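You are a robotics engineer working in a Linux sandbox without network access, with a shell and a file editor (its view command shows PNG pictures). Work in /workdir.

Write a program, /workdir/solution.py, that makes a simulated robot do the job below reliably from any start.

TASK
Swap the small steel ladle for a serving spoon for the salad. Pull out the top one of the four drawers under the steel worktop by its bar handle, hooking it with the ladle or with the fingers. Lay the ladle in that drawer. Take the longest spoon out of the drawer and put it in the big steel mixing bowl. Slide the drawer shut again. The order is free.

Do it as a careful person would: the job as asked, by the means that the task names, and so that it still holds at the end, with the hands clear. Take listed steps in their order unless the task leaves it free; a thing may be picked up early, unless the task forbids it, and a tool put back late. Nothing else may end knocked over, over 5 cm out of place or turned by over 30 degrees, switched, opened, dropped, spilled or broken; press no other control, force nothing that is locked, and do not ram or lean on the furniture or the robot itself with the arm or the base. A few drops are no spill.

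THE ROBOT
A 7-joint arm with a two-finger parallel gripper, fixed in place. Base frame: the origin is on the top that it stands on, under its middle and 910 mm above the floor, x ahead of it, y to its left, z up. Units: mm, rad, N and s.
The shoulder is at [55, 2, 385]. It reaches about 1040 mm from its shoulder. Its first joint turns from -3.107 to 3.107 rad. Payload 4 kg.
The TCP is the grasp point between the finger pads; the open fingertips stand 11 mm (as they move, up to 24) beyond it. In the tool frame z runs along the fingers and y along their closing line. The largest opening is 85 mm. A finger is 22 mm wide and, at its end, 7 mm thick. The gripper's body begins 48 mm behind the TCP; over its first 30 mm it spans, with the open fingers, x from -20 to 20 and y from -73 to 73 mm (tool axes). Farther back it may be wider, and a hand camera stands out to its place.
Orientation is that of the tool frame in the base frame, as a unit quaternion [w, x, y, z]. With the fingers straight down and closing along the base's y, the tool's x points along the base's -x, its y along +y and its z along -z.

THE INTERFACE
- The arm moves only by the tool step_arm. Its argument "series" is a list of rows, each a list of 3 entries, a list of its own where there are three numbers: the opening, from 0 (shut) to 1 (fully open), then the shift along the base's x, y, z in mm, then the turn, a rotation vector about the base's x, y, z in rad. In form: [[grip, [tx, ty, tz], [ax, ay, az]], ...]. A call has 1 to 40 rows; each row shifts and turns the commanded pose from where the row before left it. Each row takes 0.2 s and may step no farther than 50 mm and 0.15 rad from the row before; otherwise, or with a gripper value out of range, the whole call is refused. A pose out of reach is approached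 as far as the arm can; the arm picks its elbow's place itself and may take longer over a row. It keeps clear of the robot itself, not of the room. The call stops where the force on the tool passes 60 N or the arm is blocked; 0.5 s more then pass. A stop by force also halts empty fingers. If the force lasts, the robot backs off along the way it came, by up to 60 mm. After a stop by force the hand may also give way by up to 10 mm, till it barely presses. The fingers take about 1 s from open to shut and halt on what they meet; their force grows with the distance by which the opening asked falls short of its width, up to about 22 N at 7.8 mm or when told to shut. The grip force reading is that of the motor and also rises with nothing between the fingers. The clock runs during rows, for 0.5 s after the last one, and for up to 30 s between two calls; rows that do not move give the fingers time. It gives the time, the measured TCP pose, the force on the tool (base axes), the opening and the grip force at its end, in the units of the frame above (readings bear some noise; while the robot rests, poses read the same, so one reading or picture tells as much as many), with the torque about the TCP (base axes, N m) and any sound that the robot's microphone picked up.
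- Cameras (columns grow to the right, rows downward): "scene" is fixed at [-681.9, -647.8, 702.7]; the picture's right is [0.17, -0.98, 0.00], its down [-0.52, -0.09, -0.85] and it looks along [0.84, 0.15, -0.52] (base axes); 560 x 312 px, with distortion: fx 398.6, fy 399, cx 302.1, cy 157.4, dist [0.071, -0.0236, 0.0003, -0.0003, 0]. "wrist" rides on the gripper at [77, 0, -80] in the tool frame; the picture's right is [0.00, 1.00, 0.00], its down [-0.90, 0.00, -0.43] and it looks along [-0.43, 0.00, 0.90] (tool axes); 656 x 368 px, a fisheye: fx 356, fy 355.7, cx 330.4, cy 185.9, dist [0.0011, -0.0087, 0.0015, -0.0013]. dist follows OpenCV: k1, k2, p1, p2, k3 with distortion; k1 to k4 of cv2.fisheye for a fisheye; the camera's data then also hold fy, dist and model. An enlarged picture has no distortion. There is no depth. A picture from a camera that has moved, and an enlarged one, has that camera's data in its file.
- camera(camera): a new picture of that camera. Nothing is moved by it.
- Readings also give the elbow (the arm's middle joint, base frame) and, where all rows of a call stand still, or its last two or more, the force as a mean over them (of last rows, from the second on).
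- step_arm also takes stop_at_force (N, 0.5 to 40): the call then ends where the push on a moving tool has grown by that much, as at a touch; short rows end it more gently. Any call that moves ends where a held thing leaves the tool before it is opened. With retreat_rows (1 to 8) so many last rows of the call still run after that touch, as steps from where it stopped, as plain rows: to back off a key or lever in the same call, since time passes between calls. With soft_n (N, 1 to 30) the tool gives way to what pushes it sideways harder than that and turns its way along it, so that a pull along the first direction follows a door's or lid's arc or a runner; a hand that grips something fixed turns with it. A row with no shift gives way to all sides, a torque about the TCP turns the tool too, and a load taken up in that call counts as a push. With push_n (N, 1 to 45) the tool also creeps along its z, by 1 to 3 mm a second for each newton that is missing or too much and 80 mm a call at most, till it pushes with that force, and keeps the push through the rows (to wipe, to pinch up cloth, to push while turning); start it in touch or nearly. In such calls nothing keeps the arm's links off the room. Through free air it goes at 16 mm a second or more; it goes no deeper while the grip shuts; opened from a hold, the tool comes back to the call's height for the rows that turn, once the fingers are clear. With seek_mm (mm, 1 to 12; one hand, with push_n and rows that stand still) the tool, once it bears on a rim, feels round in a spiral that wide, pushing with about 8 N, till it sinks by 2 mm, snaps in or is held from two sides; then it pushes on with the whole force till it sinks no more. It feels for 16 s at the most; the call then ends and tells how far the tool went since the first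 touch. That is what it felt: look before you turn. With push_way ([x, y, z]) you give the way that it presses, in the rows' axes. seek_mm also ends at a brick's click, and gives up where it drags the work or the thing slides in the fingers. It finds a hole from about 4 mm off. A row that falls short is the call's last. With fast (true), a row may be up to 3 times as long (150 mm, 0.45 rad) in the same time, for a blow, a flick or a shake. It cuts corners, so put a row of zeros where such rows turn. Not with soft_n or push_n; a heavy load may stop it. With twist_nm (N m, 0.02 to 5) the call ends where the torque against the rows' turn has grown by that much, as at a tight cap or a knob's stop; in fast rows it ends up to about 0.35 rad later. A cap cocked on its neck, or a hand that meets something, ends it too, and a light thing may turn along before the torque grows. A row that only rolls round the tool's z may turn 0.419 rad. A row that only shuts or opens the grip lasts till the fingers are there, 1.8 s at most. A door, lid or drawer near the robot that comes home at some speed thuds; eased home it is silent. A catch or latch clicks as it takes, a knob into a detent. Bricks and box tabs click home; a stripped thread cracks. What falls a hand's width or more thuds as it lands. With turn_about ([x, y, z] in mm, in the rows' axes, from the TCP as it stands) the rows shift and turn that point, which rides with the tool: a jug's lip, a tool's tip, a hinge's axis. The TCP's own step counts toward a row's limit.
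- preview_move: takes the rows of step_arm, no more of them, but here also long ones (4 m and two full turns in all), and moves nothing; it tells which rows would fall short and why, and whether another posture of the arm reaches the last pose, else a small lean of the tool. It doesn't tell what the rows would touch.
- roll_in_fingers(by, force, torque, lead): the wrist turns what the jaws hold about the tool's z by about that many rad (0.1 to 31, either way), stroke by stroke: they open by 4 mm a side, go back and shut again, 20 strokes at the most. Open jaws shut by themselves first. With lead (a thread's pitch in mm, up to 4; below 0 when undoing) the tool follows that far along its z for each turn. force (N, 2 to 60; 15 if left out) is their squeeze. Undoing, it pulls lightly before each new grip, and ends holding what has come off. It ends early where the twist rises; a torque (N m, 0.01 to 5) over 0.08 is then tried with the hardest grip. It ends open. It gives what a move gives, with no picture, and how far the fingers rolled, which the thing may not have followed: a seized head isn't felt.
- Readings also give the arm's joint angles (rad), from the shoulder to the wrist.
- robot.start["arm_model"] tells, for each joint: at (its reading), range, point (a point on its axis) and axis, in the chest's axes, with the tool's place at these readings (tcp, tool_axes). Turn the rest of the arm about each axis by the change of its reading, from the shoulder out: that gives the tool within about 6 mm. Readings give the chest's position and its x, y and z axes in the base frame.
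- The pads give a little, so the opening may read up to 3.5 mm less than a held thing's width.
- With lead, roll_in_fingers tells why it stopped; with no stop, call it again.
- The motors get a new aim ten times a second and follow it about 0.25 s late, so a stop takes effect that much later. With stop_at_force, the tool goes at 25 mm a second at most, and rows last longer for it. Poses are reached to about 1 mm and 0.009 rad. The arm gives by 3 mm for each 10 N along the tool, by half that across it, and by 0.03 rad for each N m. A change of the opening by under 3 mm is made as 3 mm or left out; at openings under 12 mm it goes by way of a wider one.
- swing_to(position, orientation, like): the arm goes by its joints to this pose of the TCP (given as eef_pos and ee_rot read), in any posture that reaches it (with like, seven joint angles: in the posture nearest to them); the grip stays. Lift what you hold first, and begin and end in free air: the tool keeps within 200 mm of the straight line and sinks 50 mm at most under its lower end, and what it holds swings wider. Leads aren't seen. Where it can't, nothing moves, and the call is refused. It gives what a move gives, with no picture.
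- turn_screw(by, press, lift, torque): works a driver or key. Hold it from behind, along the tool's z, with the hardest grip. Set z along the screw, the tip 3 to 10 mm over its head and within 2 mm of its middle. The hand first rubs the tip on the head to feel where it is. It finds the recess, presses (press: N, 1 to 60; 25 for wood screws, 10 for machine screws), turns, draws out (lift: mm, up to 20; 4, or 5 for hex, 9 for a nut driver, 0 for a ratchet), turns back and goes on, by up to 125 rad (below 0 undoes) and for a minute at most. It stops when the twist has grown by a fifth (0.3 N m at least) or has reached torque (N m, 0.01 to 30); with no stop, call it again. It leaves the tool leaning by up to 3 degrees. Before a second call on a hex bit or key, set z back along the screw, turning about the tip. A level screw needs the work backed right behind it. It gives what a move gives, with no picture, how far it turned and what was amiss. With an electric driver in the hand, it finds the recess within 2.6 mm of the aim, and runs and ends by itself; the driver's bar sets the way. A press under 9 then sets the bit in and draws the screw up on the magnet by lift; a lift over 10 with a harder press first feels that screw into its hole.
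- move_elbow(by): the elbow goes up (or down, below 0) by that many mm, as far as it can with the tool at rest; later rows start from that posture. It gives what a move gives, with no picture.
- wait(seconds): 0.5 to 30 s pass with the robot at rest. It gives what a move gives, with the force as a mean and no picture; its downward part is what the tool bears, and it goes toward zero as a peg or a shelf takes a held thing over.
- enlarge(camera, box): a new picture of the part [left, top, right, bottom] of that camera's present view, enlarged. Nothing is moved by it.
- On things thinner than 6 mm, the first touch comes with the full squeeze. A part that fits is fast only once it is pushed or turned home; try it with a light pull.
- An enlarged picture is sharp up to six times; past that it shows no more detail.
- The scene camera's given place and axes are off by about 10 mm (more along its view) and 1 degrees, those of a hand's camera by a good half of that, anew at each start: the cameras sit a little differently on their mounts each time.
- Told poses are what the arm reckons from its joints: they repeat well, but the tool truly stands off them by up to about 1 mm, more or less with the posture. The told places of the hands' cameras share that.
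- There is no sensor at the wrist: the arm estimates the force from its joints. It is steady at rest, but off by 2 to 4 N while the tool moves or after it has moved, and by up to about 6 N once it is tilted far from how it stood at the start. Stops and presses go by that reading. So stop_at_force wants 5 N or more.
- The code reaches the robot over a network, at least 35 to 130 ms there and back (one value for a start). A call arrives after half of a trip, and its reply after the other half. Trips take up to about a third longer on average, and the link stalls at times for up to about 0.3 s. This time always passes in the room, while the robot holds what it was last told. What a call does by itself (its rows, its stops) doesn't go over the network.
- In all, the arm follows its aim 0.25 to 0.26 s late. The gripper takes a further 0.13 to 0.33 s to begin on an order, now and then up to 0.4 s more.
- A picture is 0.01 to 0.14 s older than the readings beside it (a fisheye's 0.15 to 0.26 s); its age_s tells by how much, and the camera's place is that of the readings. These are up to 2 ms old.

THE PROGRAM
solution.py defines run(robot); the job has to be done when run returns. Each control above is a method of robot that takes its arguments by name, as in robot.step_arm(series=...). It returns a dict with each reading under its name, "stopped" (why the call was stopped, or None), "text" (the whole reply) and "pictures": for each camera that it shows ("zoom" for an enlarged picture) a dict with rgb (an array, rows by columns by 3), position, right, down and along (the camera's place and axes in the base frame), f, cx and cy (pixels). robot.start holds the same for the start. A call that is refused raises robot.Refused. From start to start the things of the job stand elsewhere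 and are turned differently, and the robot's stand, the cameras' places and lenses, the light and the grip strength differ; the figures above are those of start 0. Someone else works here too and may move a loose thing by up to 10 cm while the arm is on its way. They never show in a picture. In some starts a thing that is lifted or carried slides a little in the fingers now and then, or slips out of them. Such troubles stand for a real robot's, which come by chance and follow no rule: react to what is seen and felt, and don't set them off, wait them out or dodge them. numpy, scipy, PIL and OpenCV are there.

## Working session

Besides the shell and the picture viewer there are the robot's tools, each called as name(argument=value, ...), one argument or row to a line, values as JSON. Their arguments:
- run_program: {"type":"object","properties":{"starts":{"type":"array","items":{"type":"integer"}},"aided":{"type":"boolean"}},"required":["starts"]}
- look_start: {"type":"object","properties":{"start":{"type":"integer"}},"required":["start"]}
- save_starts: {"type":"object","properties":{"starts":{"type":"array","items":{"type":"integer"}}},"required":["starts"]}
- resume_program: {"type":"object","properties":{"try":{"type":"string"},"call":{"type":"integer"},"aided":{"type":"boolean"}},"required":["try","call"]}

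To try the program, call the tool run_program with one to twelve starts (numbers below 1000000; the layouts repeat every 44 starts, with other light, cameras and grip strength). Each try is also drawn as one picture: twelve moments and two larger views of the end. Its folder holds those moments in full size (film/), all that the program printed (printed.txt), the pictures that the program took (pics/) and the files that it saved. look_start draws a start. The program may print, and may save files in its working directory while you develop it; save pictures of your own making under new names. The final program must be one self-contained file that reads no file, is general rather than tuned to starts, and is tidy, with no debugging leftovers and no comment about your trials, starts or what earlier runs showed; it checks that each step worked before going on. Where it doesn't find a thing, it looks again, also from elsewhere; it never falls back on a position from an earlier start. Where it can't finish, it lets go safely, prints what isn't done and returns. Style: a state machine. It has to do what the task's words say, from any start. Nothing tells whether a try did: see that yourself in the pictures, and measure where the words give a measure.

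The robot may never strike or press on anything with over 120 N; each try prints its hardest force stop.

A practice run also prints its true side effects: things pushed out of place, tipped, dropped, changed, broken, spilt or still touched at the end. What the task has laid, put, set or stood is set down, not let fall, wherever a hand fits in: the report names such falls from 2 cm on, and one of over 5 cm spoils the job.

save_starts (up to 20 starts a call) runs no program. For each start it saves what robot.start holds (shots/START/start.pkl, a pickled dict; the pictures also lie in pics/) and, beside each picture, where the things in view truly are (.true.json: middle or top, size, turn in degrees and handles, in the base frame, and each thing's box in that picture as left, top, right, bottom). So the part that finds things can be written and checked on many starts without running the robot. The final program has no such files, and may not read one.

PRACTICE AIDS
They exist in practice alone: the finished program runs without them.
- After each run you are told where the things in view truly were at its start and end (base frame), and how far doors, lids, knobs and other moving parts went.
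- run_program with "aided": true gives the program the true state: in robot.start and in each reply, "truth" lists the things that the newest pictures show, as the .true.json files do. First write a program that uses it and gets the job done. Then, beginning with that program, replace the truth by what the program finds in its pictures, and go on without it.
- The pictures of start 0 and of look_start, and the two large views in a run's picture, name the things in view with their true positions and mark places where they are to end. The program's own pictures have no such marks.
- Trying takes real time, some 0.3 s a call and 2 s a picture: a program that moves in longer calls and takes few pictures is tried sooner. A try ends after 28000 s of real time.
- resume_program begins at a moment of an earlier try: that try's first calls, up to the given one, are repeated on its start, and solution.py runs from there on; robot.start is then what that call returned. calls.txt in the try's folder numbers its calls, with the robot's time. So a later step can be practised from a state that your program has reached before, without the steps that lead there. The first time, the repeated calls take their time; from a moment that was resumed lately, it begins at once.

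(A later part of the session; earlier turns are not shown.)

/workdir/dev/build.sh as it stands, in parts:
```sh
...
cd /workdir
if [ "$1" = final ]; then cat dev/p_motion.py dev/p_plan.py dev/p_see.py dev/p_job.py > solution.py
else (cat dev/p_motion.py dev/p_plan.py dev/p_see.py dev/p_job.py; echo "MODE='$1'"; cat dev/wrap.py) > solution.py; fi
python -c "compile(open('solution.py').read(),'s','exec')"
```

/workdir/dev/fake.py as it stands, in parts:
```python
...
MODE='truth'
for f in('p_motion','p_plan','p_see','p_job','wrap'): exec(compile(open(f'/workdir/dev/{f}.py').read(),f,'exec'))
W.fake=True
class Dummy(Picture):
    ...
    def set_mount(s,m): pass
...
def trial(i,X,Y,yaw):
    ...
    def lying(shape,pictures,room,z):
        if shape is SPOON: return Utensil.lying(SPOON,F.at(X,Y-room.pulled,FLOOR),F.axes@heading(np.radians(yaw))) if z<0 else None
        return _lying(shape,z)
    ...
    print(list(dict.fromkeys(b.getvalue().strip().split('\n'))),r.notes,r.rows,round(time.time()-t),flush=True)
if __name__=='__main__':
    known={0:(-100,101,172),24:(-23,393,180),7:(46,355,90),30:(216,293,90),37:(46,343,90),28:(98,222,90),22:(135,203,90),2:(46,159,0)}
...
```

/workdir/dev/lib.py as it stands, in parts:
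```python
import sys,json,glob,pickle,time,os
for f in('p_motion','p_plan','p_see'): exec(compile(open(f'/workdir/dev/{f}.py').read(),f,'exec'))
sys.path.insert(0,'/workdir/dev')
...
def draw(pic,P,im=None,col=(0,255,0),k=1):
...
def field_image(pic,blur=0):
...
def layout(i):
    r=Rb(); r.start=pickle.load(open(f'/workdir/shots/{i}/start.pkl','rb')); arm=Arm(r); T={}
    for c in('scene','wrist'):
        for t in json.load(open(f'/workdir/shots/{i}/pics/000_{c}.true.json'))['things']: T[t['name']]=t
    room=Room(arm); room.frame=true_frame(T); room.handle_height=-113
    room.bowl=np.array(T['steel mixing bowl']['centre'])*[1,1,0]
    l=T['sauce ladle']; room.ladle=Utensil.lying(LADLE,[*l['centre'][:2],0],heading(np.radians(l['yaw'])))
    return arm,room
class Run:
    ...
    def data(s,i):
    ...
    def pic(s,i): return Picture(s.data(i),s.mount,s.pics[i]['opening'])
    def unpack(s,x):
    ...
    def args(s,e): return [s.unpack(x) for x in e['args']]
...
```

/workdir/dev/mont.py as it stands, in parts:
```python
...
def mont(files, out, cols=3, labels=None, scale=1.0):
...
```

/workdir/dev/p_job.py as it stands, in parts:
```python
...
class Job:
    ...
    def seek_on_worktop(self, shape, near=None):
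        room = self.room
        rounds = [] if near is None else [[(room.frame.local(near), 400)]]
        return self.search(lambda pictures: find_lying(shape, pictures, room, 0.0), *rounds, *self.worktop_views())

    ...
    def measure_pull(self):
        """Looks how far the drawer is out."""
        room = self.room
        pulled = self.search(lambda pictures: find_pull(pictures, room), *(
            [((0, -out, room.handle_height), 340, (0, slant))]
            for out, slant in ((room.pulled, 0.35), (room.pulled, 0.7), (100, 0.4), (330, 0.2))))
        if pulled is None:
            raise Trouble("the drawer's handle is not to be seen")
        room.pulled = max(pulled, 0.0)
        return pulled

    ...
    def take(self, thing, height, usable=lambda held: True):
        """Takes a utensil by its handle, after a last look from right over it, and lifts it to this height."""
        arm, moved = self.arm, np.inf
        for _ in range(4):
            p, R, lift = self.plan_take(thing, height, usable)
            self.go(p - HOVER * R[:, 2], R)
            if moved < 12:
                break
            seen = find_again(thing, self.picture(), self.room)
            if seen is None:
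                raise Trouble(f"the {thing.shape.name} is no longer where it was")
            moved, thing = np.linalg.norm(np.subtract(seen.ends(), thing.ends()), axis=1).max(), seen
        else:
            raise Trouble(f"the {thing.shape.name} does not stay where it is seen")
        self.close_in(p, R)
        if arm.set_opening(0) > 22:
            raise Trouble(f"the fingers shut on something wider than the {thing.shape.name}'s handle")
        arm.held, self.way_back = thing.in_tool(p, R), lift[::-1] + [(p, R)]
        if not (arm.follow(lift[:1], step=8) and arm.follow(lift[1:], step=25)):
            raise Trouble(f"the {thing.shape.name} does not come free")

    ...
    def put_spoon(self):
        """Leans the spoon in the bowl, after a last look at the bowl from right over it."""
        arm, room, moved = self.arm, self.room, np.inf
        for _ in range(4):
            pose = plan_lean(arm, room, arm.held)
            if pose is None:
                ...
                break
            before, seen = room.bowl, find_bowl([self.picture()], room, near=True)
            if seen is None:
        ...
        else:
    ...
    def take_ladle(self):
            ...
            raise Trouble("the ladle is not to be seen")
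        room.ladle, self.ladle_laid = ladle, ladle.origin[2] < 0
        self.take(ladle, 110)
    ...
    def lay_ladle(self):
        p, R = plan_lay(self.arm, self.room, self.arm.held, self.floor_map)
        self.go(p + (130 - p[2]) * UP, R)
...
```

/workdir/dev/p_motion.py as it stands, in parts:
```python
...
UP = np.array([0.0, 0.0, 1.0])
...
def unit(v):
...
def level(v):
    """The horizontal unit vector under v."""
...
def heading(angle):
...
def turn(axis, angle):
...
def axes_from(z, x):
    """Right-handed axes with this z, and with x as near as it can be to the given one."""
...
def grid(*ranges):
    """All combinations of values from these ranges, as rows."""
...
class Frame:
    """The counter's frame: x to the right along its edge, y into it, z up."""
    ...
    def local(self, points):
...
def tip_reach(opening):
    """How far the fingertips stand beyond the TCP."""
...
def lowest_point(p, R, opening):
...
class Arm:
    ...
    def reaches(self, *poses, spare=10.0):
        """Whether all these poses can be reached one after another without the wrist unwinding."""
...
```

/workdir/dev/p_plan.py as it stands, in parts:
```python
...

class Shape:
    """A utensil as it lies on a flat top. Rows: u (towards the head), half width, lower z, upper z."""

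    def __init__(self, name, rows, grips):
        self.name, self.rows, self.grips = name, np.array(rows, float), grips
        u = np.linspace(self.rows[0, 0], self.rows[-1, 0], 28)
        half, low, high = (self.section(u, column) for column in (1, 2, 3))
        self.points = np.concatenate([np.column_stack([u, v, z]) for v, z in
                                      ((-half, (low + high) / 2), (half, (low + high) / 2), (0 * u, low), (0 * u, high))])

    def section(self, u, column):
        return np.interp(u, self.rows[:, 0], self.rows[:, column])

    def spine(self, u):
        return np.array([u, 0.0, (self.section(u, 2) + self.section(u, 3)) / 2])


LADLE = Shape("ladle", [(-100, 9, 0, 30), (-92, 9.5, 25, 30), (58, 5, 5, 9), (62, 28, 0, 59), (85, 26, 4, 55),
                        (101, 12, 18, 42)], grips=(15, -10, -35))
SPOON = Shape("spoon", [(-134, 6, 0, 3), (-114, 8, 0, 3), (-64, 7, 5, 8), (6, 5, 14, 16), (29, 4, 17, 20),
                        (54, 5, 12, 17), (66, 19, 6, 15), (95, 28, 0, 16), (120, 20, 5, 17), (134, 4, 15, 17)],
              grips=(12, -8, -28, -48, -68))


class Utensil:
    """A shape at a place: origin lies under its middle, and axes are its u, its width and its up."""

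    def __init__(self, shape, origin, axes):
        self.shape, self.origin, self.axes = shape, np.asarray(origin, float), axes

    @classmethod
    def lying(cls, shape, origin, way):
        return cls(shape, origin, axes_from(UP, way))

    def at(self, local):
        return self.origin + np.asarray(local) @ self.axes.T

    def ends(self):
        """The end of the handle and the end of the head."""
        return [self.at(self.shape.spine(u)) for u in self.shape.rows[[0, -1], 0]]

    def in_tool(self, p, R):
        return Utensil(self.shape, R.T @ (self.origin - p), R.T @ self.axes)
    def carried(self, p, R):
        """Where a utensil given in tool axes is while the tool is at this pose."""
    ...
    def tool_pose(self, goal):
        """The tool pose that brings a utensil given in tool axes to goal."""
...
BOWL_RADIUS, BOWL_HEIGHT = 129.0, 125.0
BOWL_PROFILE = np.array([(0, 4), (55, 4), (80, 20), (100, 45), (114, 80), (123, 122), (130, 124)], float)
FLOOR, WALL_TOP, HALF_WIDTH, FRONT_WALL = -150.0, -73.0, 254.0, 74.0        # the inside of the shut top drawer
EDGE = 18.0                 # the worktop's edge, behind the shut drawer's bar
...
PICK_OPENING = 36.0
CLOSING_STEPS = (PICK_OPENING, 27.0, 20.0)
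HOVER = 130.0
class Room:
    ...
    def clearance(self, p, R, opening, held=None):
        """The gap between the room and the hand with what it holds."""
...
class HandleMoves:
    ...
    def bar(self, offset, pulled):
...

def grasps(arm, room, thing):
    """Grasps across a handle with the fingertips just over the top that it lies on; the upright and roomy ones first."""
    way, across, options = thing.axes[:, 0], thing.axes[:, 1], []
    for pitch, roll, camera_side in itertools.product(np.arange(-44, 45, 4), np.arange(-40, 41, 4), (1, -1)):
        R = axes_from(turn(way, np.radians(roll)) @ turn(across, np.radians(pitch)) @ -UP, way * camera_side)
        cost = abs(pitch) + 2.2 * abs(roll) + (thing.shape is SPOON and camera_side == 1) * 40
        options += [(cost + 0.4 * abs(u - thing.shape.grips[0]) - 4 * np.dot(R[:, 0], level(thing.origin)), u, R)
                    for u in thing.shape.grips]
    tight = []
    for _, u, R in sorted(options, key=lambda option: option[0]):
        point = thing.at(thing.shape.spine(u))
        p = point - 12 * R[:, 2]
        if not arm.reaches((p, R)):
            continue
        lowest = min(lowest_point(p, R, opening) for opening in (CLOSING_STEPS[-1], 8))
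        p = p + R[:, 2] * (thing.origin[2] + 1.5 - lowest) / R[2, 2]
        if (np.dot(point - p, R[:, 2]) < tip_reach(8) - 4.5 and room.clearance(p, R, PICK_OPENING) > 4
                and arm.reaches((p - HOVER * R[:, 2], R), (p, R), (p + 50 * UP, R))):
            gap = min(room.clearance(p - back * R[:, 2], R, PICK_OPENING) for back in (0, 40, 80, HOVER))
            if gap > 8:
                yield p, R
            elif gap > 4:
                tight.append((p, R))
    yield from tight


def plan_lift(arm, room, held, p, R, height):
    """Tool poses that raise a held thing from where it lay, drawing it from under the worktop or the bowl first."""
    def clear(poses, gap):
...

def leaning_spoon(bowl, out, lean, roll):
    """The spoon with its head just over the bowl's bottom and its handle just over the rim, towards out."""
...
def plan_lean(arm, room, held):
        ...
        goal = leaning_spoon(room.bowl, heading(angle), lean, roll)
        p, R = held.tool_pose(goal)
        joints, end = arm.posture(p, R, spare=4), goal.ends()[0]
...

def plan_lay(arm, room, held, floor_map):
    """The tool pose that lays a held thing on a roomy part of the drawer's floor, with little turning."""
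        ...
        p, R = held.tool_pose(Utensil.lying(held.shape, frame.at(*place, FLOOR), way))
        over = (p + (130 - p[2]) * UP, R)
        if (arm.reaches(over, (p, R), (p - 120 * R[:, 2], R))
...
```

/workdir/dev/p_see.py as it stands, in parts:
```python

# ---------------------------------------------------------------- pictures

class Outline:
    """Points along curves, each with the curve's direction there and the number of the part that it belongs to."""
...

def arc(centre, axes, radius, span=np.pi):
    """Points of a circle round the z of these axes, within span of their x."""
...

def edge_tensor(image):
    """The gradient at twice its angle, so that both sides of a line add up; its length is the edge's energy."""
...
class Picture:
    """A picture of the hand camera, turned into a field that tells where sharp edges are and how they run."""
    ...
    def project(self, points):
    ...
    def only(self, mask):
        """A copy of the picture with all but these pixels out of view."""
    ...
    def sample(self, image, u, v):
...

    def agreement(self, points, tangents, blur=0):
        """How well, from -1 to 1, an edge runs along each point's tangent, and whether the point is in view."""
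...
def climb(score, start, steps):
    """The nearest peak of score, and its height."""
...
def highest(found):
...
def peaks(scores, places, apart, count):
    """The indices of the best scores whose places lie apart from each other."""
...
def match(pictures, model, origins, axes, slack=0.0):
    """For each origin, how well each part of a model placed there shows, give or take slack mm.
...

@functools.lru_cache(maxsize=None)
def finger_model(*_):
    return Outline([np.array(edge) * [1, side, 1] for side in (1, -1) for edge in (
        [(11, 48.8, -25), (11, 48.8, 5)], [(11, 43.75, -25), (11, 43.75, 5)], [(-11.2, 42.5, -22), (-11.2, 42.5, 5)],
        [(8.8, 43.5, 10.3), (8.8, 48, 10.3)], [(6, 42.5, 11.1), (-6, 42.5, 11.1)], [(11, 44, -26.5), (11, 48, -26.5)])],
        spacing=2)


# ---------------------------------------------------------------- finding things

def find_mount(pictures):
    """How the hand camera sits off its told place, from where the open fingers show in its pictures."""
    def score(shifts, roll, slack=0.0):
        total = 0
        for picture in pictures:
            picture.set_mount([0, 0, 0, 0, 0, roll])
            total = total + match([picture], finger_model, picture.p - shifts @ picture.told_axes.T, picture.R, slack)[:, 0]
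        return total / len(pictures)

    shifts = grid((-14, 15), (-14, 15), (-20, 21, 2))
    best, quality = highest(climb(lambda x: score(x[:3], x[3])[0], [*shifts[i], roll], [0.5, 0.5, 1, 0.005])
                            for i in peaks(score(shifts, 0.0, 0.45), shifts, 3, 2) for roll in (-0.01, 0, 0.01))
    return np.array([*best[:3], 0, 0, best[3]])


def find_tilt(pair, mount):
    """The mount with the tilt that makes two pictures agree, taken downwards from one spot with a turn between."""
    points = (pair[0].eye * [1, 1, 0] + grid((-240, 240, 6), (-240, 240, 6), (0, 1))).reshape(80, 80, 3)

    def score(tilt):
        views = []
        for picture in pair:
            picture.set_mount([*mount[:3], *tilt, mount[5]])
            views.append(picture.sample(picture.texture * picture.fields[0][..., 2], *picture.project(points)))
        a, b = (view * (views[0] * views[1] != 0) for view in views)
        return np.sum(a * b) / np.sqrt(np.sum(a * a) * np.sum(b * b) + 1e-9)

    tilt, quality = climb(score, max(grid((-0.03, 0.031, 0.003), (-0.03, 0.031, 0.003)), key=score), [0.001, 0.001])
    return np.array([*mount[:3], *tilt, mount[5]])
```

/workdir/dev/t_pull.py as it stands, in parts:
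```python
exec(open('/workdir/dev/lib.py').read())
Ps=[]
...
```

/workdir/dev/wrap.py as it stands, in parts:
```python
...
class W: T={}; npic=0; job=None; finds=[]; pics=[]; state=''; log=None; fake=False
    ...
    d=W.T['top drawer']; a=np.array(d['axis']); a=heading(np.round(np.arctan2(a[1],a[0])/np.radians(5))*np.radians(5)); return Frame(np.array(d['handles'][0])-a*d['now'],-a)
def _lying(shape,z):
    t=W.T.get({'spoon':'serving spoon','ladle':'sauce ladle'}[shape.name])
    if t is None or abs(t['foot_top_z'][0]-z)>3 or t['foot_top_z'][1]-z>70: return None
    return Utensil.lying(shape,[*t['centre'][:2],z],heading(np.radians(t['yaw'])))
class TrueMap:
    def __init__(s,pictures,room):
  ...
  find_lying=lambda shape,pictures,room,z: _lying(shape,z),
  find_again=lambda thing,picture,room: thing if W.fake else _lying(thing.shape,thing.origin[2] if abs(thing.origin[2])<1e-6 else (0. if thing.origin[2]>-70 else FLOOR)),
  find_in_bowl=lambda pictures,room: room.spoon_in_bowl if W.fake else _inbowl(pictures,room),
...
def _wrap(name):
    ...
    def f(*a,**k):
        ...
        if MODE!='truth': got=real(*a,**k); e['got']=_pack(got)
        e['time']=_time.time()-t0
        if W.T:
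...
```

```bash
cd /workdir; python - <<'E'
s=open('dev/p_plan.py').read()
a=s.index('class Shape:'); b=s.index('    def in_tool(self')
s=s[:a]+'''class Shape:
    """A utensil as it lies on its back: u runs towards its head, v across it and z up from the top.

    The handle has rows of u, half width and z. The head is its rim, shrunk by some scale at each depth.
    grips are the u at which to take it, and rolls the ways in which it may lie, the likely ones first.
    """

    def __init__(self, name, handle, end, rim, inward, rings, grips, rolls):
        self.name, self.handle, self.rim, self.grips, self.rolls = name, np.array(handle, float), rim, grips, rolls
        middle = (rim.min(axis=0) + rim.max(axis=0)) / 2
        self.head = np.vstack([middle + scale * (rim - middle) + depth * np.array(inward) for depth, scale in rings])
        sides = self.sides(np.linspace(*self.handle[[0, -1], 0], 14))
        self.points = np.vstack([*sides, end, self.head[::max(len(rim) // 12, 1)]])
        self.tips = np.array([self.spine(self.handle[0, 0]), middle])

    def half_width(self, u):
        return np.interp(u, *self.handle[:, :2].T)

    def spine(self, u):
        return np.stack([u, 0 * u, np.interp(u, *self.handle[:, ::2].T)], axis=-1)

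    def sides(self, u):
        return [self.spine(u) + np.outer(self.half_width(u), [0, side, 0]) for side in (1, -1)]


def circle(centre, normal, radius):
    angles = np.linspace(0, 2 * np.pi, 49)
    return centre + radius * np.column_stack([np.cos(angles), np.sin(angles)]) @ axes_from(normal, [1, 0, 0])[:, :2].T


def mirrored(half):
    """The closed curve made of this half and its mirror image."""
    half = np.array(half, float)
    return np.vstack([half, half[::-1] * [1, -1, 1], half[:1]])


LADLE = Shape("ladle", [(-86, 9.6, 28.6), (-50, 7.1, 21), (0, 5.1, 8.5), (35, 4.4, 4), (58, 4.9, 4)],
              end=mirrored([(-100, 9, 13), (-91, 8, 0)]), rim=circle([73.5, 0, 29.5], [-0.96, 0, 0.28], 28.4),
              inward=(0.96, 0, -0.28), rings=((0, 1), (19, 0.845), (24.6, 0.49)),
              grips=(-15, -35, -55), rolls=((0,), (0.7, -0.7), (1.4, -1.4, 2.2, -2.2, 3.14)))
SPOON = Shape("spoon", [(-131, 6, 2), (-121, 8.1, 2.3), (-99, 7.5, 2.6), (-49, 6.1, 8), (0, 3.8, 15.5), (30, 3.2, 18.5),
                        (53, 4.8, 17)], end=mirrored([(-132, 4, 0), (-112, 8, 0)]),
              rim=mirrored([(61, 5.8, 12.6), (67, 16.5, 13), (77, 26.2, 13.5), (89, 29.1, 14.2), (103, 28.4, 15),
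                            (117, 23.2, 16), (127, 17.6, 16.5), (135.5, 8, 17)]),
              inward=(0, 0, -1), rings=((0, 1), (7, 0.72), (12.5, 0.36), (14.5, 0.05)),
              grips=(12, 28, -8, -28, -48, -68), rolls=((0,), (3.14,)))


class Utensil:
    """A shape at a place."""

    def __init__(self, shape, origin, axes):
        self.shape, self.origin, self.axes = shape, np.asarray(origin, float), axes

    @classmethod
    def lying(cls, shape, place, bearing, roll=0.0):
        """At rest on a level top, the middle of its handle over this place and its head towards this bearing."""
        rolled = turn([1, 0, 0], roll)
        points = shape.points @ rolled.T
        a, b = (part[part[:, 2].argmin()] for part in (points[points[:, 0] < 0], points[points[:, 0] > 0]))
        axes = turn(UP, bearing) @ turn([0, 1, 0], np.arctan2(b[2] - a[2], b[0] - a[0])) @ rolled
        return cls(shape, place - axes @ shape.spine(0.0) * [1, 1, 0] - (shape.points @ axes[2]).min() * UP, axes)

    def at(self, local):
        return self.origin + np.asarray(local) @ self.axes.T

    def ends(self):
        """The end of the handle and the middle of the head."""
        return self.at(self.shape.tips)

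    def rest(self):
        """The place, bearing and roll of a lying utensil."""
        place = np.append(self.at(self.shape.spine(0.0))[:2], self.at(self.shape.points)[:, 2].min())
        return place, np.arctan2(self.axes[1, 0], self.axes[0, 0]), np.arctan2(*self.axes[2, 1:])

'''+s[b:]
a=s.index('def grasps('); b=s.index('def plan_lift(')
s=s[:a]+'''def grasps(arm, room, thing):
    """Grasps across a handle with the fingertips just over the top that it lies on; the upright and roomy ones first."""
    shape, (place, bearing, _), options, tight = thing.shape, thing.rest(), [], []
    way = heading(bearing)
    for pitch, roll, camera_side in itertools.product(np.arange(-44, 45, 4), np.arange(-44, 45, 4), (1, -1)):
        R = axes_from(turn(way, np.radians(roll)) @ turn(np.cross(UP, way), np.radians(pitch)) @ -UP, way * camera_side)
        cost = abs(pitch) + 2.2 * abs(roll) + (shape is SPOON and camera_side == 1) * 40 - 4 * np.dot(R[:, 0], level(place))
        options += [(cost + 0.4 * abs(u - shape.grips[0]), float(u), R) for u in shape.grips]
    for _, u, R in sorted(options, key=lambda option: option[0]):
        p = thing.at(shape.spine(u)) - 12 * R[:, 2]
        if not arm.reaches((p, R)):
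            continue
        lowest = min(lowest_point(p, R, opening) for opening in (CLOSING_STEPS[-1], 8))
        p = p + R[:, 2] * (place[2] + 1.5 - lowest) / R[2, 2]
        deepest = max(np.dot(thing.at(side[0]) - p, R[:, 2]) for side in shape.sides(np.array([u])))
        if (deepest < tip_reach(8) - 4.5 and room.clearance(p, R, PICK_OPENING) > 4
                and arm.reaches((p - HOVER * R[:, 2], R), (p, R), (p + 50 * UP, R))):
            gap = min(room.clearance(p - back * R[:, 2], R, PICK_OPENING) for back in (0, 40, 80, HOVER))
            if gap > 8:
                yield p, R
            elif gap > 4:
                tight.append((p, R))
    yield from tight


'''+s[b:]
a=s.index('def leaning_spoon('); b=s.index('        p, R = held.tool_pose(goal)')
s=s[:a]+'''@functools.lru_cache(maxsize=None)
def leaning_spoon(lean, roll, skew=0.0):
    """The spoon in a bowl at the origin: its handle just over the rim at +x, its head just over the inner wall."""
    axes = turn(UP, np.pi + skew) @ turn([0, 1, 0], lean) @ turn([1, 0, 0], roll)
    origins = [BOWL_RADIUS - 4, 0, BOWL_HEIGHT + 4] - SPOON.spine(np.arange(-125.0, 20)) @ axes.T
    x, y, z = np.moveaxis(origins[:, None] + SPOON.head @ axes.T, -1, 0)
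    return Utensil(SPOON, origins[np.argmax(np.all(z > np.interp(np.hypot(x, y), *BOWL_PROFILE.T) + 2, axis=1))], axes)


def plan_lean(arm, room, held):
    """The tool pose that leans the spoon in the bowl with its handle out of the way, or None."""
    options, face_down = [], np.pi * (held.axes[2, 2] > 0)
    for lean, roll, bearing in itertools.product((0.67, 0.78), (0, 0.17, -0.17, 0.35, -0.35), np.arange(0, 6.28, 0.175)):
        goal = leaning_spoon(lean, roll + face_down).carried(room.bowl, turn(UP, bearing))
'''+s[b:]
a=s.index('def plan_lay('); b=s.index('        over = (p + (130')
s=s[:a]+'''def plan_lay(arm, room, held, roll, floor_map):
    """The tool pose that lays a held thing on a roomy part of the drawer's floor, with little turning."""
    frame, options = room.frame, []
    fingers = (grid((-11, 12, 22), (-25, 26, 50), (15, 16)) - held.origin) @ held.axes
    places = grid((-230, 231, 10), (FRONT_WALL + 16 - room.pulled, EDGE - 20, 10), (FLOOR, FLOOR + 1))
    places = frame.origin + places @ frame.axes.T
    for bearing in np.arctan2(frame.x[1], frame.x[0]) + np.radians(np.arange(0, 360, 15)):
        turning = np.arccos(np.clip(np.dot(heading(bearing), level(arm.R @ held.axes[:, 0])), -1, 1))
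        footprint = Utensil.lying(held.shape, np.zeros(3), bearing, roll).at(np.vstack([held.shape.points, fingers]))
        gaps = floor_map.gap(frame.local(places[:, None] + footprint)[..., :2]).min(axis=1)
        options += [(3 * turning - min(gap, 40) - gap / 10, bearing, place) for gap, place in zip(gaps, places) if gap > 4]
    for _, bearing, place in sorted(options, key=lambda option: option[0])[:3000]:
        p, R = held.tool_pose(Utensil.lying(held.shape, place, bearing, roll))
'''+s[b:]
open('dev/p_plan.py','w').write(s)

s=open('dev/p_see.py').read()
a=s.index('def arc('); b=s.index('def edge_tensor(')
s=s[:a]+s[b:]
s=s.replace('''

# ---------------------------------------------------------------- finding things
''','''

@functools.lru_cache(maxsize=None)
def edge_model(*_):
    return Outline([[(-900, 0, 0), (900, 0, 0)]], spacing=12)


@functools.lru_cache(maxsize=None)
def bar_model(*toward):
    """A bar handle's sides, ends and posts, and where its sides would run on if it were a longer thing."""
    x, y = np.eye(3)[:2]
    side, post = 6 * unit(np.cross(x, toward)), 4.6 * unit(np.cross(y, toward))
    return Outline([[s * side - 96 * x, s * side + 96 * x] for s in (1, -1)],
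                   [[s * 100 * x - 0.7 * side, s * 100 * x + 0.7 * side] for s in (1, -1)],
                   [[t * 80 * x + s * post + 12 * y, t * 80 * x + s * post + 32 * y] for s in (1, -1) for t in (1, -1)],
                   [[s * side + t * 112 * x, s * side + t * 150 * x] for s in (1, -1) for t in (1, -1)], spacing=7)


@functools.lru_cache(maxsize=None)
def bowl_model(*_):
    return Outline(*([circle(z * UP, UP, radius)] for radius, z in ((129.5, 123.5), (122, 124), (57, 4))), spacing=10)


@functools.lru_cache(maxsize=None)
def utensil_model(shape, spacing, *toward):
    """The outer and inner half of the handle, the head's contour and its rim."""
    marks = np.linspace(*shape.handle[[0, -1], 0], 13)
    outer, inner = shape.sides(marks[:7]), shape.sides(marks[6:])
    flat = np.float32(shape.head @ axes_from(toward, [1, 0, 0.01])[:, :2])
    contour = shape.head[cv2.convexHull(flat, returnPoints=False)[:, 0]]
    return Outline(outer + [[side[0] - [3, 0, 0] for side in outer]], inner, [np.vstack([contour, contour[:1]])],
                   [shape.rim], spacing=spacing)


def rate_bar(pictures, frame, places, slack):
    sides, ends, posts, beyond = match(pictures, bar_model, frame.origin + places @ frame.axes.T, frame.axes, slack).T
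    return 0.45 * sides + 0.25 * ends + 0.3 * posts - 0.3 * np.maximum(beyond, 0)


def rate_utensil(pictures, thing, slack, shifts=0.0):
    model = functools.partial(utensil_model, thing.shape, 3 + 4 * slack)
    parts = match(pictures, model, thing.origin + shifts, thing.axes, slack)
    return (parts.mean(axis=1) + parts[:, :3].min(axis=1)) / 2


def unhidden(picture, room, height):
    """The part of a picture that shows the top at this height, with no furniture or bowl in the way."""
    def ground(z):
        return np.moveaxis(room.frame.local(picture.ground(z)), -1, 0)[:2]

    if height < FLOOR / 2:
        mask = (ground(0)[1] < EDGE - 3) & (ground(-38)[1] < EDGE - 3) & (ground(-43)[1] > 62 - room.pulled)
        for x, y in (ground(FLOOR), ground(WALL_TOP)):
            mask &= (np.abs(x) < HALF_WIDTH - 4) & (y > FRONT_WALL + 4 - room.pulled)
    else:
        mask = ground(30)[1] > EDGE - 40
    if room.bowl is not None:
        for radius, z in BOWL_PROFILE[2:]:
            mask &= np.linalg.norm((picture.ground(z) - room.bowl)[..., :2], axis=2) > radius + 4
    return picture.only(mask)


# ---------------------------------------------------------------- finding things
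''')
s+='''

def find_edge(pictures):
    """A frame at the long straight edge of the top that the robot stands on, or None."""
    def score(angle, distances, slack):
        frame = Frame([0, 0], heading(angle))
        origins = -np.reshape(distances, (-1, 1)) * frame.y
        shares = np.array([match([picture], edge_model, origins, frame.axes, slack)[:, 0] for picture in pictures])
        return (shares.mean(axis=0) + shares.min(axis=0)) / 2

    lines = grid((0, 2 * np.pi, 0.012), (40, 330, 3))
    scores = np.concatenate([score(angle, np.arange(40, 330, 3), 2.0) for angle in np.unique(lines[:, 0])])
    (angle, distance), quality = highest(climb(lambda x: score(*x, 1.0)[0], lines[i], [0.005, 2])
                                         for i in peaks(scores, lines * [500, 1], 8, 6))
    NOTE(quality)
    return Frame(-(distance + EDGE) * heading(angle), heading(angle)) if quality > 0.1 else None


def find_top_bar(picture, frame):
    """The place of the top one in a stack of bar handles under the worktop, or None."""
    middle = frame.local(picture.eye)[0]
    places = grid((middle - 560, middle + 560, 4), (0, 1), (-620, -50, 3))
    scores = np.concatenate([rate_bar([picture], frame, part, 1.5) for part in np.array_split(places, 10)])
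    best = peaks(scores, places * [0.3, 1, 1], 60, 12)
    NOTE([(places[i, ::2].round().tolist(), round(float(scores[i]), 2)) for i in best[:6]])
    bars = places[[i for i in best if scores[i] > 0.25]]
    stacks = [bar for bar in bars if np.sum((np.abs(bars[:, 0] - bar[0]) < 30) & (bars[:, 2] < bar[2])) >= 2]
    top = max(stacks, key=lambda bar: bar[2], default=None)
    return top if top is not None and top[2] > -200 else None


def fit_bar(pictures, frame, place):
    """The place of the bar handle that lies near this place, or None."""
    places = place + grid((-25, 26, 2.5), (-20, 21, 2), (-20, 21, 2))
    best, quality = highest(climb(lambda x: rate_bar(pictures, frame, x, 0.5)[0], places[i], [1.5] * 3)
                            for i in peaks(rate_bar(pictures, frame, places, 1.2), places, 5, 6))
    NOTE(quality)
    return best if quality > 0.3 else None


def find_pull(pictures, room):
    """How far the drawer is out, from where its bar shows; or None."""
    places = grid((-3, 4, 3), (-490, 15, 1), (room.handle_height, room.handle_height + 1))
    scores = np.concatenate([rate_bar(pictures, room.frame, part, 0.7) for part in np.array_split(
        places[np.argsort(places[:, 1])], 10)])
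    NOTE(scores.max())
    return -np.sort(places[:, 1])[scores.argmax()] if scores.max() > 0.3 else None


def find_bowl(pictures, room):
    """The middle of the mixing bowl's foot on the worktop, or None."""
    def score(places, slack):
        return match(pictures, bowl_model, frame.origin + places @ frame.axes.T, np.eye(3), slack) @ [0.5, 0.3, 0.2]

    frame, places = room.frame, grid((-650, 651, 5), (50, 420, 5), (0, 1))
    best, quality = highest(climb(lambda x: score(np.append(x, 0), 1.0)[0], places[i, :2], [2, 2])
                            for i in peaks(score(places, 3.0), places, 8, 5))
    NOTE(quality)
    return frame.at(*best, 0) if quality > 0.25 else None


def fit_lying(pictures, thing):
    """The pose near this one in which a lying utensil shows best, and how well it does."""
    def posed(x):
        return Utensil.lying(thing.shape, np.append(x[:2], place[2]), *x[2:])

    place, *angles = thing.rest()
    best = [*place[:2], *angles]
    for slack in (2.5, 1.0):
        best, quality = climb(lambda x: rate_utensil(pictures, posed(x), slack)[0], best,
                              slack * np.array([1, 1, 0.01, 0.08]))
    return posed(best), quality


def find_lying(shape, pictures, room, height):
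    """The utensil of this shape that lies on the worktop or on the drawer's floor, or None."""
    pictures, frame = [unhidden(picture, room, height) for picture in pictures], room.frame
    reach = ((-250, 251, 7), (FRONT_WALL - room.pulled, 540 - room.pulled, 7)) if height < 0 else (
        (-650, 651, 7), (EDGE, 420, 7))
    places = frame.origin + grid(*reach, (height, height + 1)) @ frame.axes.T
    places = places[sum(picture.edges_near(places) for picture in pictures) > 0]
    for rolls in shape.rolls if len(places) else ():
        guesses = []
        for roll, bearing in itertools.product(rolls, np.radians(np.arange(0, 360, 6))):
            scores = rate_utensil(pictures, Utensil.lying(shape, np.zeros(3), bearing, roll), 3.5, places[:, None])
            guesses += [(scores[i], Utensil.lying(shape, places[i], bearing, roll)) for i in peaks(scores, places, 30, 2)]
        best = peaks([score for score, _ in guesses], np.array([thing.ends().ravel() for _, thing in guesses]), 20, 6)
        fits = [fit_lying(pictures, guesses[i][1]) for i in best]
        thing, quality = highest(fits)
        NOTE([round(float(q), 2) for t, q in fits if t is thing or np.abs(t.ends() - thing.ends()).max() > 15])
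        if quality > 0.35:
            return thing
    return None


def find_again(thing, picture, room):
    """A lying utensil, sought first where it is thought to be; or None."""
    place, bearing, roll = thing.rest()
    height = FLOOR if place[2] < FLOOR / 2 else 0.0
    seen, quality = fit_lying([unhidden(picture, room, height)], Utensil.lying(
        thing.shape, np.append(place[:2], height), bearing, roll))
    NOTE(quality)
    return seen if quality > 0.35 else find_lying(thing.shape, [picture], room, height)


def find_in_bowl(pictures, room):
    """The spoon that leans in the bowl, or None."""
    def moved(thing, x):
        return Utensil(SPOON, thing.origin + x[:3], thing.axes @ Rotation.from_rotvec(x[3:]).as_matrix())

    def fit(thing):
        best, quality = climb(lambda x: rate_utensil(pictures, moved(thing, x), 1.5)[0], np.zeros(6),
                              [3, 3, 3, 0.15, 0.04, 0.03])
        return moved(thing, best), quality

    guesses = [leaning_spoon(lean, roll, skew).carried(room.bowl, turn(UP, bearing))
               for lean, roll, skew, bearing in itertools.product(
                   (0.5, 0.6, 0.67, 0.78), (0,), (-0.15, -0.07, 0, 0.07, 0.15), np.arange(0, 6.28, 0.06))]
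    scores = [rate_utensil(pictures, thing, 3.5)[0] for thing in guesses]
    thing, quality = highest(fit(guesses[i]) for i in peaks(scores, np.array([g.ends().ravel() for g in guesses]), 15, 4))
    NOTE(quality)
    return thing if quality > 0.3 else None


class FloorMap:
    """How far each place of the open drawer's floor is from anything that lies there, or from what is not seen."""
    CELL = 2.0

    def __init__(self, pictures, room):
        self.corner = np.array([-HALF_WIDTH, FRONT_WALL - room.pulled])
        xs, ys = np.arange(self.corner[0], HALF_WIDTH, self.CELL), np.arange(self.corner[1], EDGE, self.CELL)
        cells = np.stack([*np.meshgrid(xs, ys, indexing="ij"), np.full((len(xs), len(ys)), FLOOR + 6)], axis=-1)
        seen, taken = np.zeros((2, len(xs), len(ys)), bool)
        for picture in (unhidden(picture, room, FLOOR) for picture in pictures):
            pixels = picture.project(room.frame.origin + cells @ room.frame.axes.T)
            field = picture.fields[0]
            seen |= picture.sample(field[..., 2], *pixels) > 0.9
            taken |= picture.sample(cv2.GaussianBlur(np.hypot(field[..., 0], field[..., 1]), (0, 0), 2), *pixels) > 0.2
        self.distances = ndimage.distance_transform_edt(np.pad(seen & ~taken, 1))[1:-1, 1:-1] * self.CELL

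    def gap(self, places):
        cells = np.moveaxis((places - self.corner) / self.CELL, -1, 0)
        return ndimage.map_coordinates(self.distances, cells, order=0)
'''
s=s.replace('''    def agreement(self''','''    def edges_near(self, points):
        """Whether sharp edges show close to each of these points."""
        strength = cv2.GaussianBlur(np.hypot(*np.moveaxis(self.fields[0], -1, 0)[:2]), (0, 0), 5)
        return self.sample(cv2.dilate(strength, np.ones((9, 9))), *self.project(points[None] + 10 * UP))[0] > 0.12

    def agreement(self''')
s=s.replace("# ---------------------------------------------------------------- pictures\n","NOTES = []\nNOTE = NOTES.append\n# ---------------------------------------------------------------- pictures\n")
open('dev/p_see.py','w').write(s)

s=open('dev/p_job.py').read()
s=s.replace("find_bowl([self.picture()], room, near=True)","find_bowl([self.picture()], room)")
s=s.replace("self.ladle_laid = ladle, ladle.origin[2] < 0","self.ladle_laid = ladle, ladle.origin[2] < FLOOR / 2")
s=s.replace("plan_lay(self.arm, self.room, self.arm.held, self.floor_map)","plan_lay(self.arm, self.room, self.arm.held, self.room.ladle.rest()[2], self.floor_map)")
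s=s.replace("moved, thing = np.linalg.norm(np.subtract(seen.ends(), thing.ends()), axis=1).max(), seen","moved, thing = np.linalg.norm(seen.ends() - thing.ends(), axis=1).max(), seen")
open('dev/p_job.py','w').write(s)

# truth helper shared by wrapper and offline tools
open('dev/truth.py','w').write('''
def true_thing(shape,t):
    """best guess of the 6-dof pose from a truth entry"""
    yaw,tilt=np.radians(t['yaw']),np.radians(t['tilt']); c=np.array([0,0,29.7 if shape is LADLE else 10.7]); opts=[]
    ground=FLOOR if t['centre'][2]<-80 else 0.
    for s in(1,-1):
        th=Utensil.lying(shape,np.array([0,0,ground]),yaw,s*tilt); th.origin=th.origin+(np.array(t['centre'])-th.at(c))*[1,1,0]
        h=t.get('handles'); opts.append((np.linalg.norm((th.at([-38,0,19])-h[0])[:2]) if h and shape is LADLE else 0,th))
    th=min(opts,key=lambda o:o[0])[1]
    return th if abs(th.at(c)[2]-t['centre'][2])<12 else None
''')
s=open('dev/wrap.py').read()
a=s.index('def _lying('); b=s.index('class TrueMap')
s=s[:a]+'''def _lying(shape,z):
    t=W.T.get({'spoon':'serving spoon','ladle':'sauce ladle'}[shape.name])
    th=t and true_thing(shape,t)
    return th if th and abs(th.rest()[0][2]-z)<5 else None
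'''+s[b:]
s=s.replace("thing.origin[2] if abs(thing.origin[2])<1e-6 else (0. if thing.origin[2]>-70 else FLOOR)","0. if thing.origin[2]>-70 else FLOOR")
s=s.replace("e['time']=_time.time()-t0","e['time']=_time.time()-t0; e['notes']=list(NOTES); NOTES.clear()")
open('dev/wrap.py','w').write(s)
for f in('dev/lib.py','dev/fake.py'):
    s=open(f).read()
    s=s.replace("('p_motion','p_plan','p_see')","('p_motion','p_plan','p_see','truth')").replace("'p_job','wrap'","'p_job','truth','wrap'")
    s=s.replace("room.ladle=Utensil.lying(LADLE,[*l['centre'][:2],0],heading(np.radians(l['yaw'])))","room.ladle=true_thing(LADLE,l)")
    s=s.replace("F.axes@heading(np.radians(yaw))) if z<0","np.arctan2(F.x[1],F.x[0])+np.radians(yaw)) if z<0")
    open(f,'w').write(s)
E
sed -i 's#cat dev/wrap.py)#cat dev/truth.py dev/wrap.py)#' dev/build.sh
cat > dev/ev.py <<'E'
"""ev.py finder runs... : replay finder calls against the truth"""
exec(open('/workdir/dev/lib.py').read())
def truth_of(R,e,A):
    n,T=e['name'],e.get('T')
    if T is None: return R.unpack(e['got'])
    if n in('find_lying','find_again'):
        sh=A[0] if n=='find_lying' else A[0].shape; z=A[3] if n=='find_lying' else (0 if A[0].origin[2]>-70 else FLOOR)
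        t=T.get('sauce ladle' if sh is LADLE else 'serving spoon'); th=t and true_thing(sh,t)
        return th if th and abs(th.rest()[0][2]-z)<5 else None
    return R.unpack(e['true'])
def differ(a,b):
    if a is None or b is None: return 'ok-' if a is b else 'MISSED' if a is None else 'FALSE'
    if isinstance(a,Frame): return [round(np.dot(a.at(x,0,0)-b.origin,b.y),1) for x in(-700,700)]
    if isinstance(a,Utensil): return ((a.ends()-b.ends())@b.axes).round().astype(int).tolist()
    return np.round(np.subtract(a,b),1).tolist()
def short(x): return round(float(x),2) if np.isscalar(x) else x
if __name__=='__main__':
    name,limit=sys.argv[1],int(sys.argv[2])
    for r in sys.argv[3:]:
        R=Run(r); seen=set(); c=0
        for k,e in enumerate(R.finds):
            if e['name']!=name: continue
            key=(e['state'],str([a for a in e['args'] if a[0] in('shape','val')][:2]),[len(a[1]) for a in e['args'] if a[0]=='list'].__repr__(),str(e.get('T',{}).get('sauce ladle')) if 'ladle' in e['state'] else 0,str(e.get('true')) if name=='find_pull' else 0)
            if key in seen or c>=limit: continue
            seen.add(key); c+=1; A=R.args(e); NOTES.clear(); t=time.time(); got=globals()[name](*A)
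            print(R.start,k,e['state'],*[a.name if isinstance(a,Shape) else len(a) for a in A if isinstance(a,(Shape,list))],differ(got,truth_of(R,e,A)),[short(x) for x in NOTES],f'{time.time()-t:.1f}s',flush=True)
E
R8="020_start45 020_start46 020_start66 020_start44 020_start68 020_start72 020_start74 020_start87"; echo $R8 > dev/R8
(timeout 250 python dev/ev.py find_edge 1 $R8; timeout 250 python dev/ev.py find_top_bar 1 $R8) > /tmp/a.txt 2>&1 & (timeout 250 python dev/ev.py fit_bar 1 $R8; timeout 250 python dev/ev.py find_pull 4 $R8) > /tmp/b.txt 2>&1; wait; cat /tmp/a.txt /tmp/b.txt
```

```text
45 0 survey 4 [np.float64(-2.1), np.float64(2.9)] [0.24] 5.7s
46 0 survey 4 [np.float64(5.4), np.float64(2.2)] [0.35] 4.9s
66 0 survey 4 [np.float64(3.0), np.float64(4.7)] [0.29] 4.5s
44 0 survey 4 [np.float64(-9.6), np.float64(1.4)] [0.33] 5.7s
68 0 survey 4 [np.float64(3.4), np.float64(-7.7)] [0.29] 4.6s
72 0 survey 4 [np.float64(-1.5), np.float64(4.0)] [0.25] 4.8s
74 0 survey 4 [np.float64(-1.6), np.float64(1.1)] [0.24] 5.3s
87 0 survey 4 [np.float64(1.7), np.float64(-1.4)] [0.32] 7.2s
45 1 find_drawer [-3.2, -0.0, 0.0] [[([647.0, -113.0], 0.32), ([651.0, -392.0], 0.3), ([651.0, -248.0], 0.29), ([651.0, -515.0], 0.26), ([475.0, -155.0], 0.17), ([475.0, -347.0], 0.13)]] 0.8s
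46 1 find_drawer MISSED [[([603.0, -401.0], 0.42), ([603.0, -254.0], 0.33), ([603.0, -518.0], 0.3), ([619.0, -101.0], 0.24), ([171.0, -89.0], 0.19), ([771.0, -362.0], 0.16)]] 0.7s
66 1 find_drawer [-2.4, 0.0, 0.0] [[([698.0, -515.0], 0.38), ([698.0, -395.0], 0.37), ([698.0, -254.0], 0.35), ([698.0, -113.0], 0.35), ([858.0, -350.0], 0.17), ([518.0, -284.0], 0.16)]] 0.9s
44 1 find_drawer [-2.0, 0.0, 3.0] [[([648.0, -110.0], 0.49), ([652.0, -515.0], 0.48), ([648.0, -251.0], 0.45), ([648.0, -392.0], 0.42), ([280.0, -620.0], 0.17), ([208.0, -245.0], 0.16)]] 1.0s
68 1 find_drawer [-3.8, 0.0, -3.0] [[([-650.0, -524.0], 0.5), ([-650.0, -257.0], 0.46), ([-650.0, -401.0], 0.43), ([-654.0, -116.0], 0.38), ([-474.0, -365.0], 0.17), ([-478.0, -158.0], 0.16)]] 0.7s
72 1 find_drawer [3.4, 0.0, 0.0] [[([603.0, -113.0], 0.41), ([603.0, -401.0], 0.39), ([599.0, -254.0], 0.38), ([599.0, -521.0], 0.37), ([171.0, -86.0], 0.16), ([771.0, -350.0], 0.15)]] 0.7s
74 1 find_drawer [-1.7, -0.0, 0.0] [[([449.0, -113.0], 0.49), ([453.0, -521.0], 0.43), ([453.0, -398.0], 0.39), ([453.0, -251.0], 0.39), ([629.0, -221.0], 0.17), ([629.0, -155.0], 0.17)]] 0.7s
87 1 find_drawer [-4.5, -0.0, 0.0] [[([645.0, -515.0], 0.44), ([645.0, -395.0], 0.42), ([645.0, -113.0], 0.41), ([645.0, -251.0], 0.39), ([473.0, -155.0], 0.16), ([445.0, -383.0], 0.13)]] 0.8s
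45 4 unlatch 2 [-1.1, -0.3, 0.8] [0.35] 0.9s
46 4 unlatch 2 [1.6, -7.2, 6.4] [0.41] 0.4s
66 4 unlatch 2 [-1.9, 1.6, 0.5] [0.45] 0.5s
44 4 unlatch 2 [-1.2, 0.4, 2.4] [0.56] 0.4s
68 4 unlatch 2 [-1.6, -0.5, 1.1] [0.45] 0.3s
72 4 unlatch 2 [0.3, -1.5, 1.4] [0.61] 0.4s
74 4 unlatch 2 [-1.5, -0.7, -0.3] [0.5] 0.4s
87 4 unlatch 2 [-3.5, 1.3, 0.1] [0.52] 0.4s
45 5 unlatch 1 7.3 [0.44] 0.0s
45 6 draw_out 1 5.5 [0.37] 0.0s
45 32 shut_drawer 1 MISSED [0.3] 0.0s
45 33 shut_drawer 1 6.0 [0.39] 0.0s
46 5 unlatch 1 7.7 [0.53] 0.0s
46 6 draw_out 1 -7.3 [0.41] 0.0s
46 16 shut_drawer 1 5.7 [0.39] 0.0s
46 17 shut_drawer 1 0.0 [0.46] 0.0s
66 5 unlatch 1 3.1 [0.43] 0.0s
66 6 draw_out 1 MISSED [0.29] 0.0s
66 16 shut_drawer 1 -9.6 [0.32] 0.0s
66 17 shut_drawer 1 -2.0 [0.5] 0.0s
44 5 unlatch 1 -0.3 [0.43] 0.0s
44 6 draw_out 1 MISSED [0.28] 0.0s
44 100 shut_drawer 1 3.2 [0.33] 0.0s
44 101 shut_drawer 1 -1.0 [0.42] 0.0s
68 5 unlatch 1 6.8 [0.51] 0.0s
68 6 draw_out 1 5.1 [0.35] 0.0s
68 55 shut_drawer 1 6.1 [0.31] 0.0s
68 56 shut_drawer 1 -0.0 [0.44] 0.0s
72 5 unlatch 1 8.0 [0.56] 0.0s
72 6 draw_out 1 -0.2 [0.4] 0.0s
72 31 shut_drawer 1 0.8 [0.41] 0.0s
72 32 shut_drawer 1 1.0 [0.61] 0.0s
74 5 unlatch 1 5.4 [0.5] 0.0s
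74 6 draw_out 1 -5.9 [0.32] 0.0s
74 16 shut_drawer 1 5.1 [0.3] 0.0s
74 17 shut_drawer 1 1.0 [0.58] 0.0s
87 5 unlatch 1 4.1 [0.57] 0.0s
87 6 draw_out 1 -2.7 [0.45] 0.0s
87 46 shut_drawer 1 -2.7 [0.38] 0.0s
87 47 shut_drawer 1 -2.0 [0.55] 0.0s
```

```bash
cd /workdir; cat > /tmp/t9.py <<'E'
exec(open('/workdir/dev/lib.py').read())
def fingers(pics,m):
    t=0
    for P in pics: P.set_mount(m); t+=match([P],finger_model,P.p,P.R)[0,0]
    return t/len(pics)
ims=[]
for r in open('dev/R8').read().split():
    R=Run(r); raw=[Picture(R.data(i),R.mount,None) for i in range(4)]; pics=[R.pic(i) for i in range(4)]
    m=R.mount.copy(); q0=fingers(raw,m)
    for it in range(2):
        x,q=highest(climb(lambda x:fingers(raw,np.array([*x[:3],*m[3:5],x[3]])),[*m[:3],m[5]+d],[.5,.5,1,.004]) for d in(-.005,0,.005)); m=np.array([*x[:3],*m[3:5],x[3]])
        m=find_tilt(pics[-2:],m)
    # truth based: edge + bowl
    F=R.F; bowl=R.room.bowl
    def sc(y,sl):
        t=0
        for P in pics:
            P.set_mount(np.array([*m[:3],*y])); t+=match([P],edge_model,F.at(0,18,0),F.axes,sl)[0,0]+match([P],bowl_model,bowl,np.eye(3),sl)[0]@[.5,.3,.2]
        return t/4
    y,_=climb(lambda y:sc(y,2.),m[3:],[.003]*3); y,qq=climb(lambda y:sc(y,.8),y,[.002]*3)
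    for P in pics: P.set_mount(m)
    NOTES.clear(); a=find_edge(pics); b=Frame(F.at(F.local([0,0,0])[0],0,0),F.y)
    print(R.start,R.mount[:3].round(1),(R.mount[3:]*1e3).round(),round(q0,2),'->',m[:3].round(1),(m[3:]*1e3).round(),round(q,2),'| true',(y*1e3).round(),round(qq,2),[round(float(np.dot(a.at(x,0,0)-b.origin,b.y)),1) for x in(-700,0,700)],flush=True)
    if R.start in(44,68):
        for P in pics[:3]: ims.append(draw(P,[F.at(x,18,0) for x in range(-1000,1000,25)]+list(bowl+bowl_model().points),k=2)[:500,300:1100])
mont(ims,'dev/m.png',3,scale=.7)
E
python /tmp/t9.py
```

```text
45 [1.8 0.7 0.7] [10.  2. -3.] 0.74 -> [1.8 0.6 0.8] [10.  1. -3.] 0.75 | true [10.  3.  3.] 0.93 [-2.1, 0.5, 3.0]
46 [0.  0.5 3.4] [ -5.  -1. -12.] 0.77 -> [0.  0.5 3.4] [ -5.  -1. -12.] 0.78 | true [ -6.   0. -10.] 0.91 [6.2, 4.1, 2.0]
66 [-2.2 -2.4 -4.9] [7. 5. 3.] 0.71 -> [-2.3 -2.5 -4.8] [ 6.  6. -0.] 0.74 | true [6. 7. 6.] 0.84 [0.3, 2.6, 4.9]
44 [2.  0.  1.3] [-0.  0. -4.] 0.79 -> [2.  0.  1.3] [-0.  0. -4.] 0.79 | true [ 2. -3.  5.] 0.92 [-9.7, -4.1, 1.4]
68 [ 1.4 -0.7 -2. ] [-15.  -1.   0.] 0.7 -> [ 1.5 -0.5 -2. ] [-15.  -2.   2.] 0.74 | true [-10.  -5.   7.] 0.45 [3.9, -3.1, -10.1]
72 [ 2.1 -2.7  5.9] [-8.  4.  7.] 0.77 -> [ 2.  -2.7  5.9] [-8.  5.  5.] 0.78 | true [-7.  5.  5.] 1.0 [-4.4, 0.1, 4.6]
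74 [ 0.8  0.8 -3.4] [-5. -2. -4.] 0.76 -> [ 0.8  0.8 -3.5] [-4. -2. -3.] 0.77 | true [-6. -2. -2.] 0.96 [-0.5, 0.2, 0.9]
87 [ 2.4 -2.7  0.6] [ 8.  1. -3.] 0.79 -> [ 2.4 -2.8  0.6] [ 7.  2. -4.] 0.8 | true [10.  2.  4.] 0.92 [-4.9, -0.2, 4.5]
```

```bash
cd /workdir; cat > /tmp/t10.py <<'E'
exec(open('/workdir/dev/lib.py').read())
ims=[]
for r,k in(('020_start45',5),('020_start45',6),('020_start46',4),('020_start66',6),('020_start68',5),('020_start44',6)):
    R=Run(r); e=R.finds[k]; A=R.args(e); F=R.F; P=A[0][0]; o=F.at(0,-e['T']['top drawer']['now'],-113)
    tw=unit(P.eye-o)@F.axes; side=unit(np.cross([1,0,0],tw)); 
    if side[1]<0: side=-side
    a=np.arange(-130,130,.35); b=np.arange(-25,45,.35)[::-1]
    X=o+(a[None,:,None]*np.array([1,0,0])+b[:,None,None]*side)@F.axes.T; uv=P.project(X)
    im=P.sample(P.data['rgb'],*uv)[...,::-1].copy(); f=P.sample(field_image(P),*uv).copy()
    for I in(im,f):
        for x in range(-100,101,20):
            for y in(-6,6): cv2.circle(I,(int((x+130)/.35),int((45-y)/.35)),1,(0,0,255),-1)
    ims+=[im,f]; print(tw.round(2),round(np.linalg.norm(P.eye-o)))
mont(ims,'dev/m.png',2)
E
python /tmp/t10.py
```

```text
[-0.   -0.34  0.94] 340
[-0.16 -0.19  0.97] 339
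[-0.   -0.33  0.94] 327
[-0.15 -0.2   0.97] 344
[-0.01 -0.33  0.95] 341
[-0.16 -0.19  0.97] 338
```

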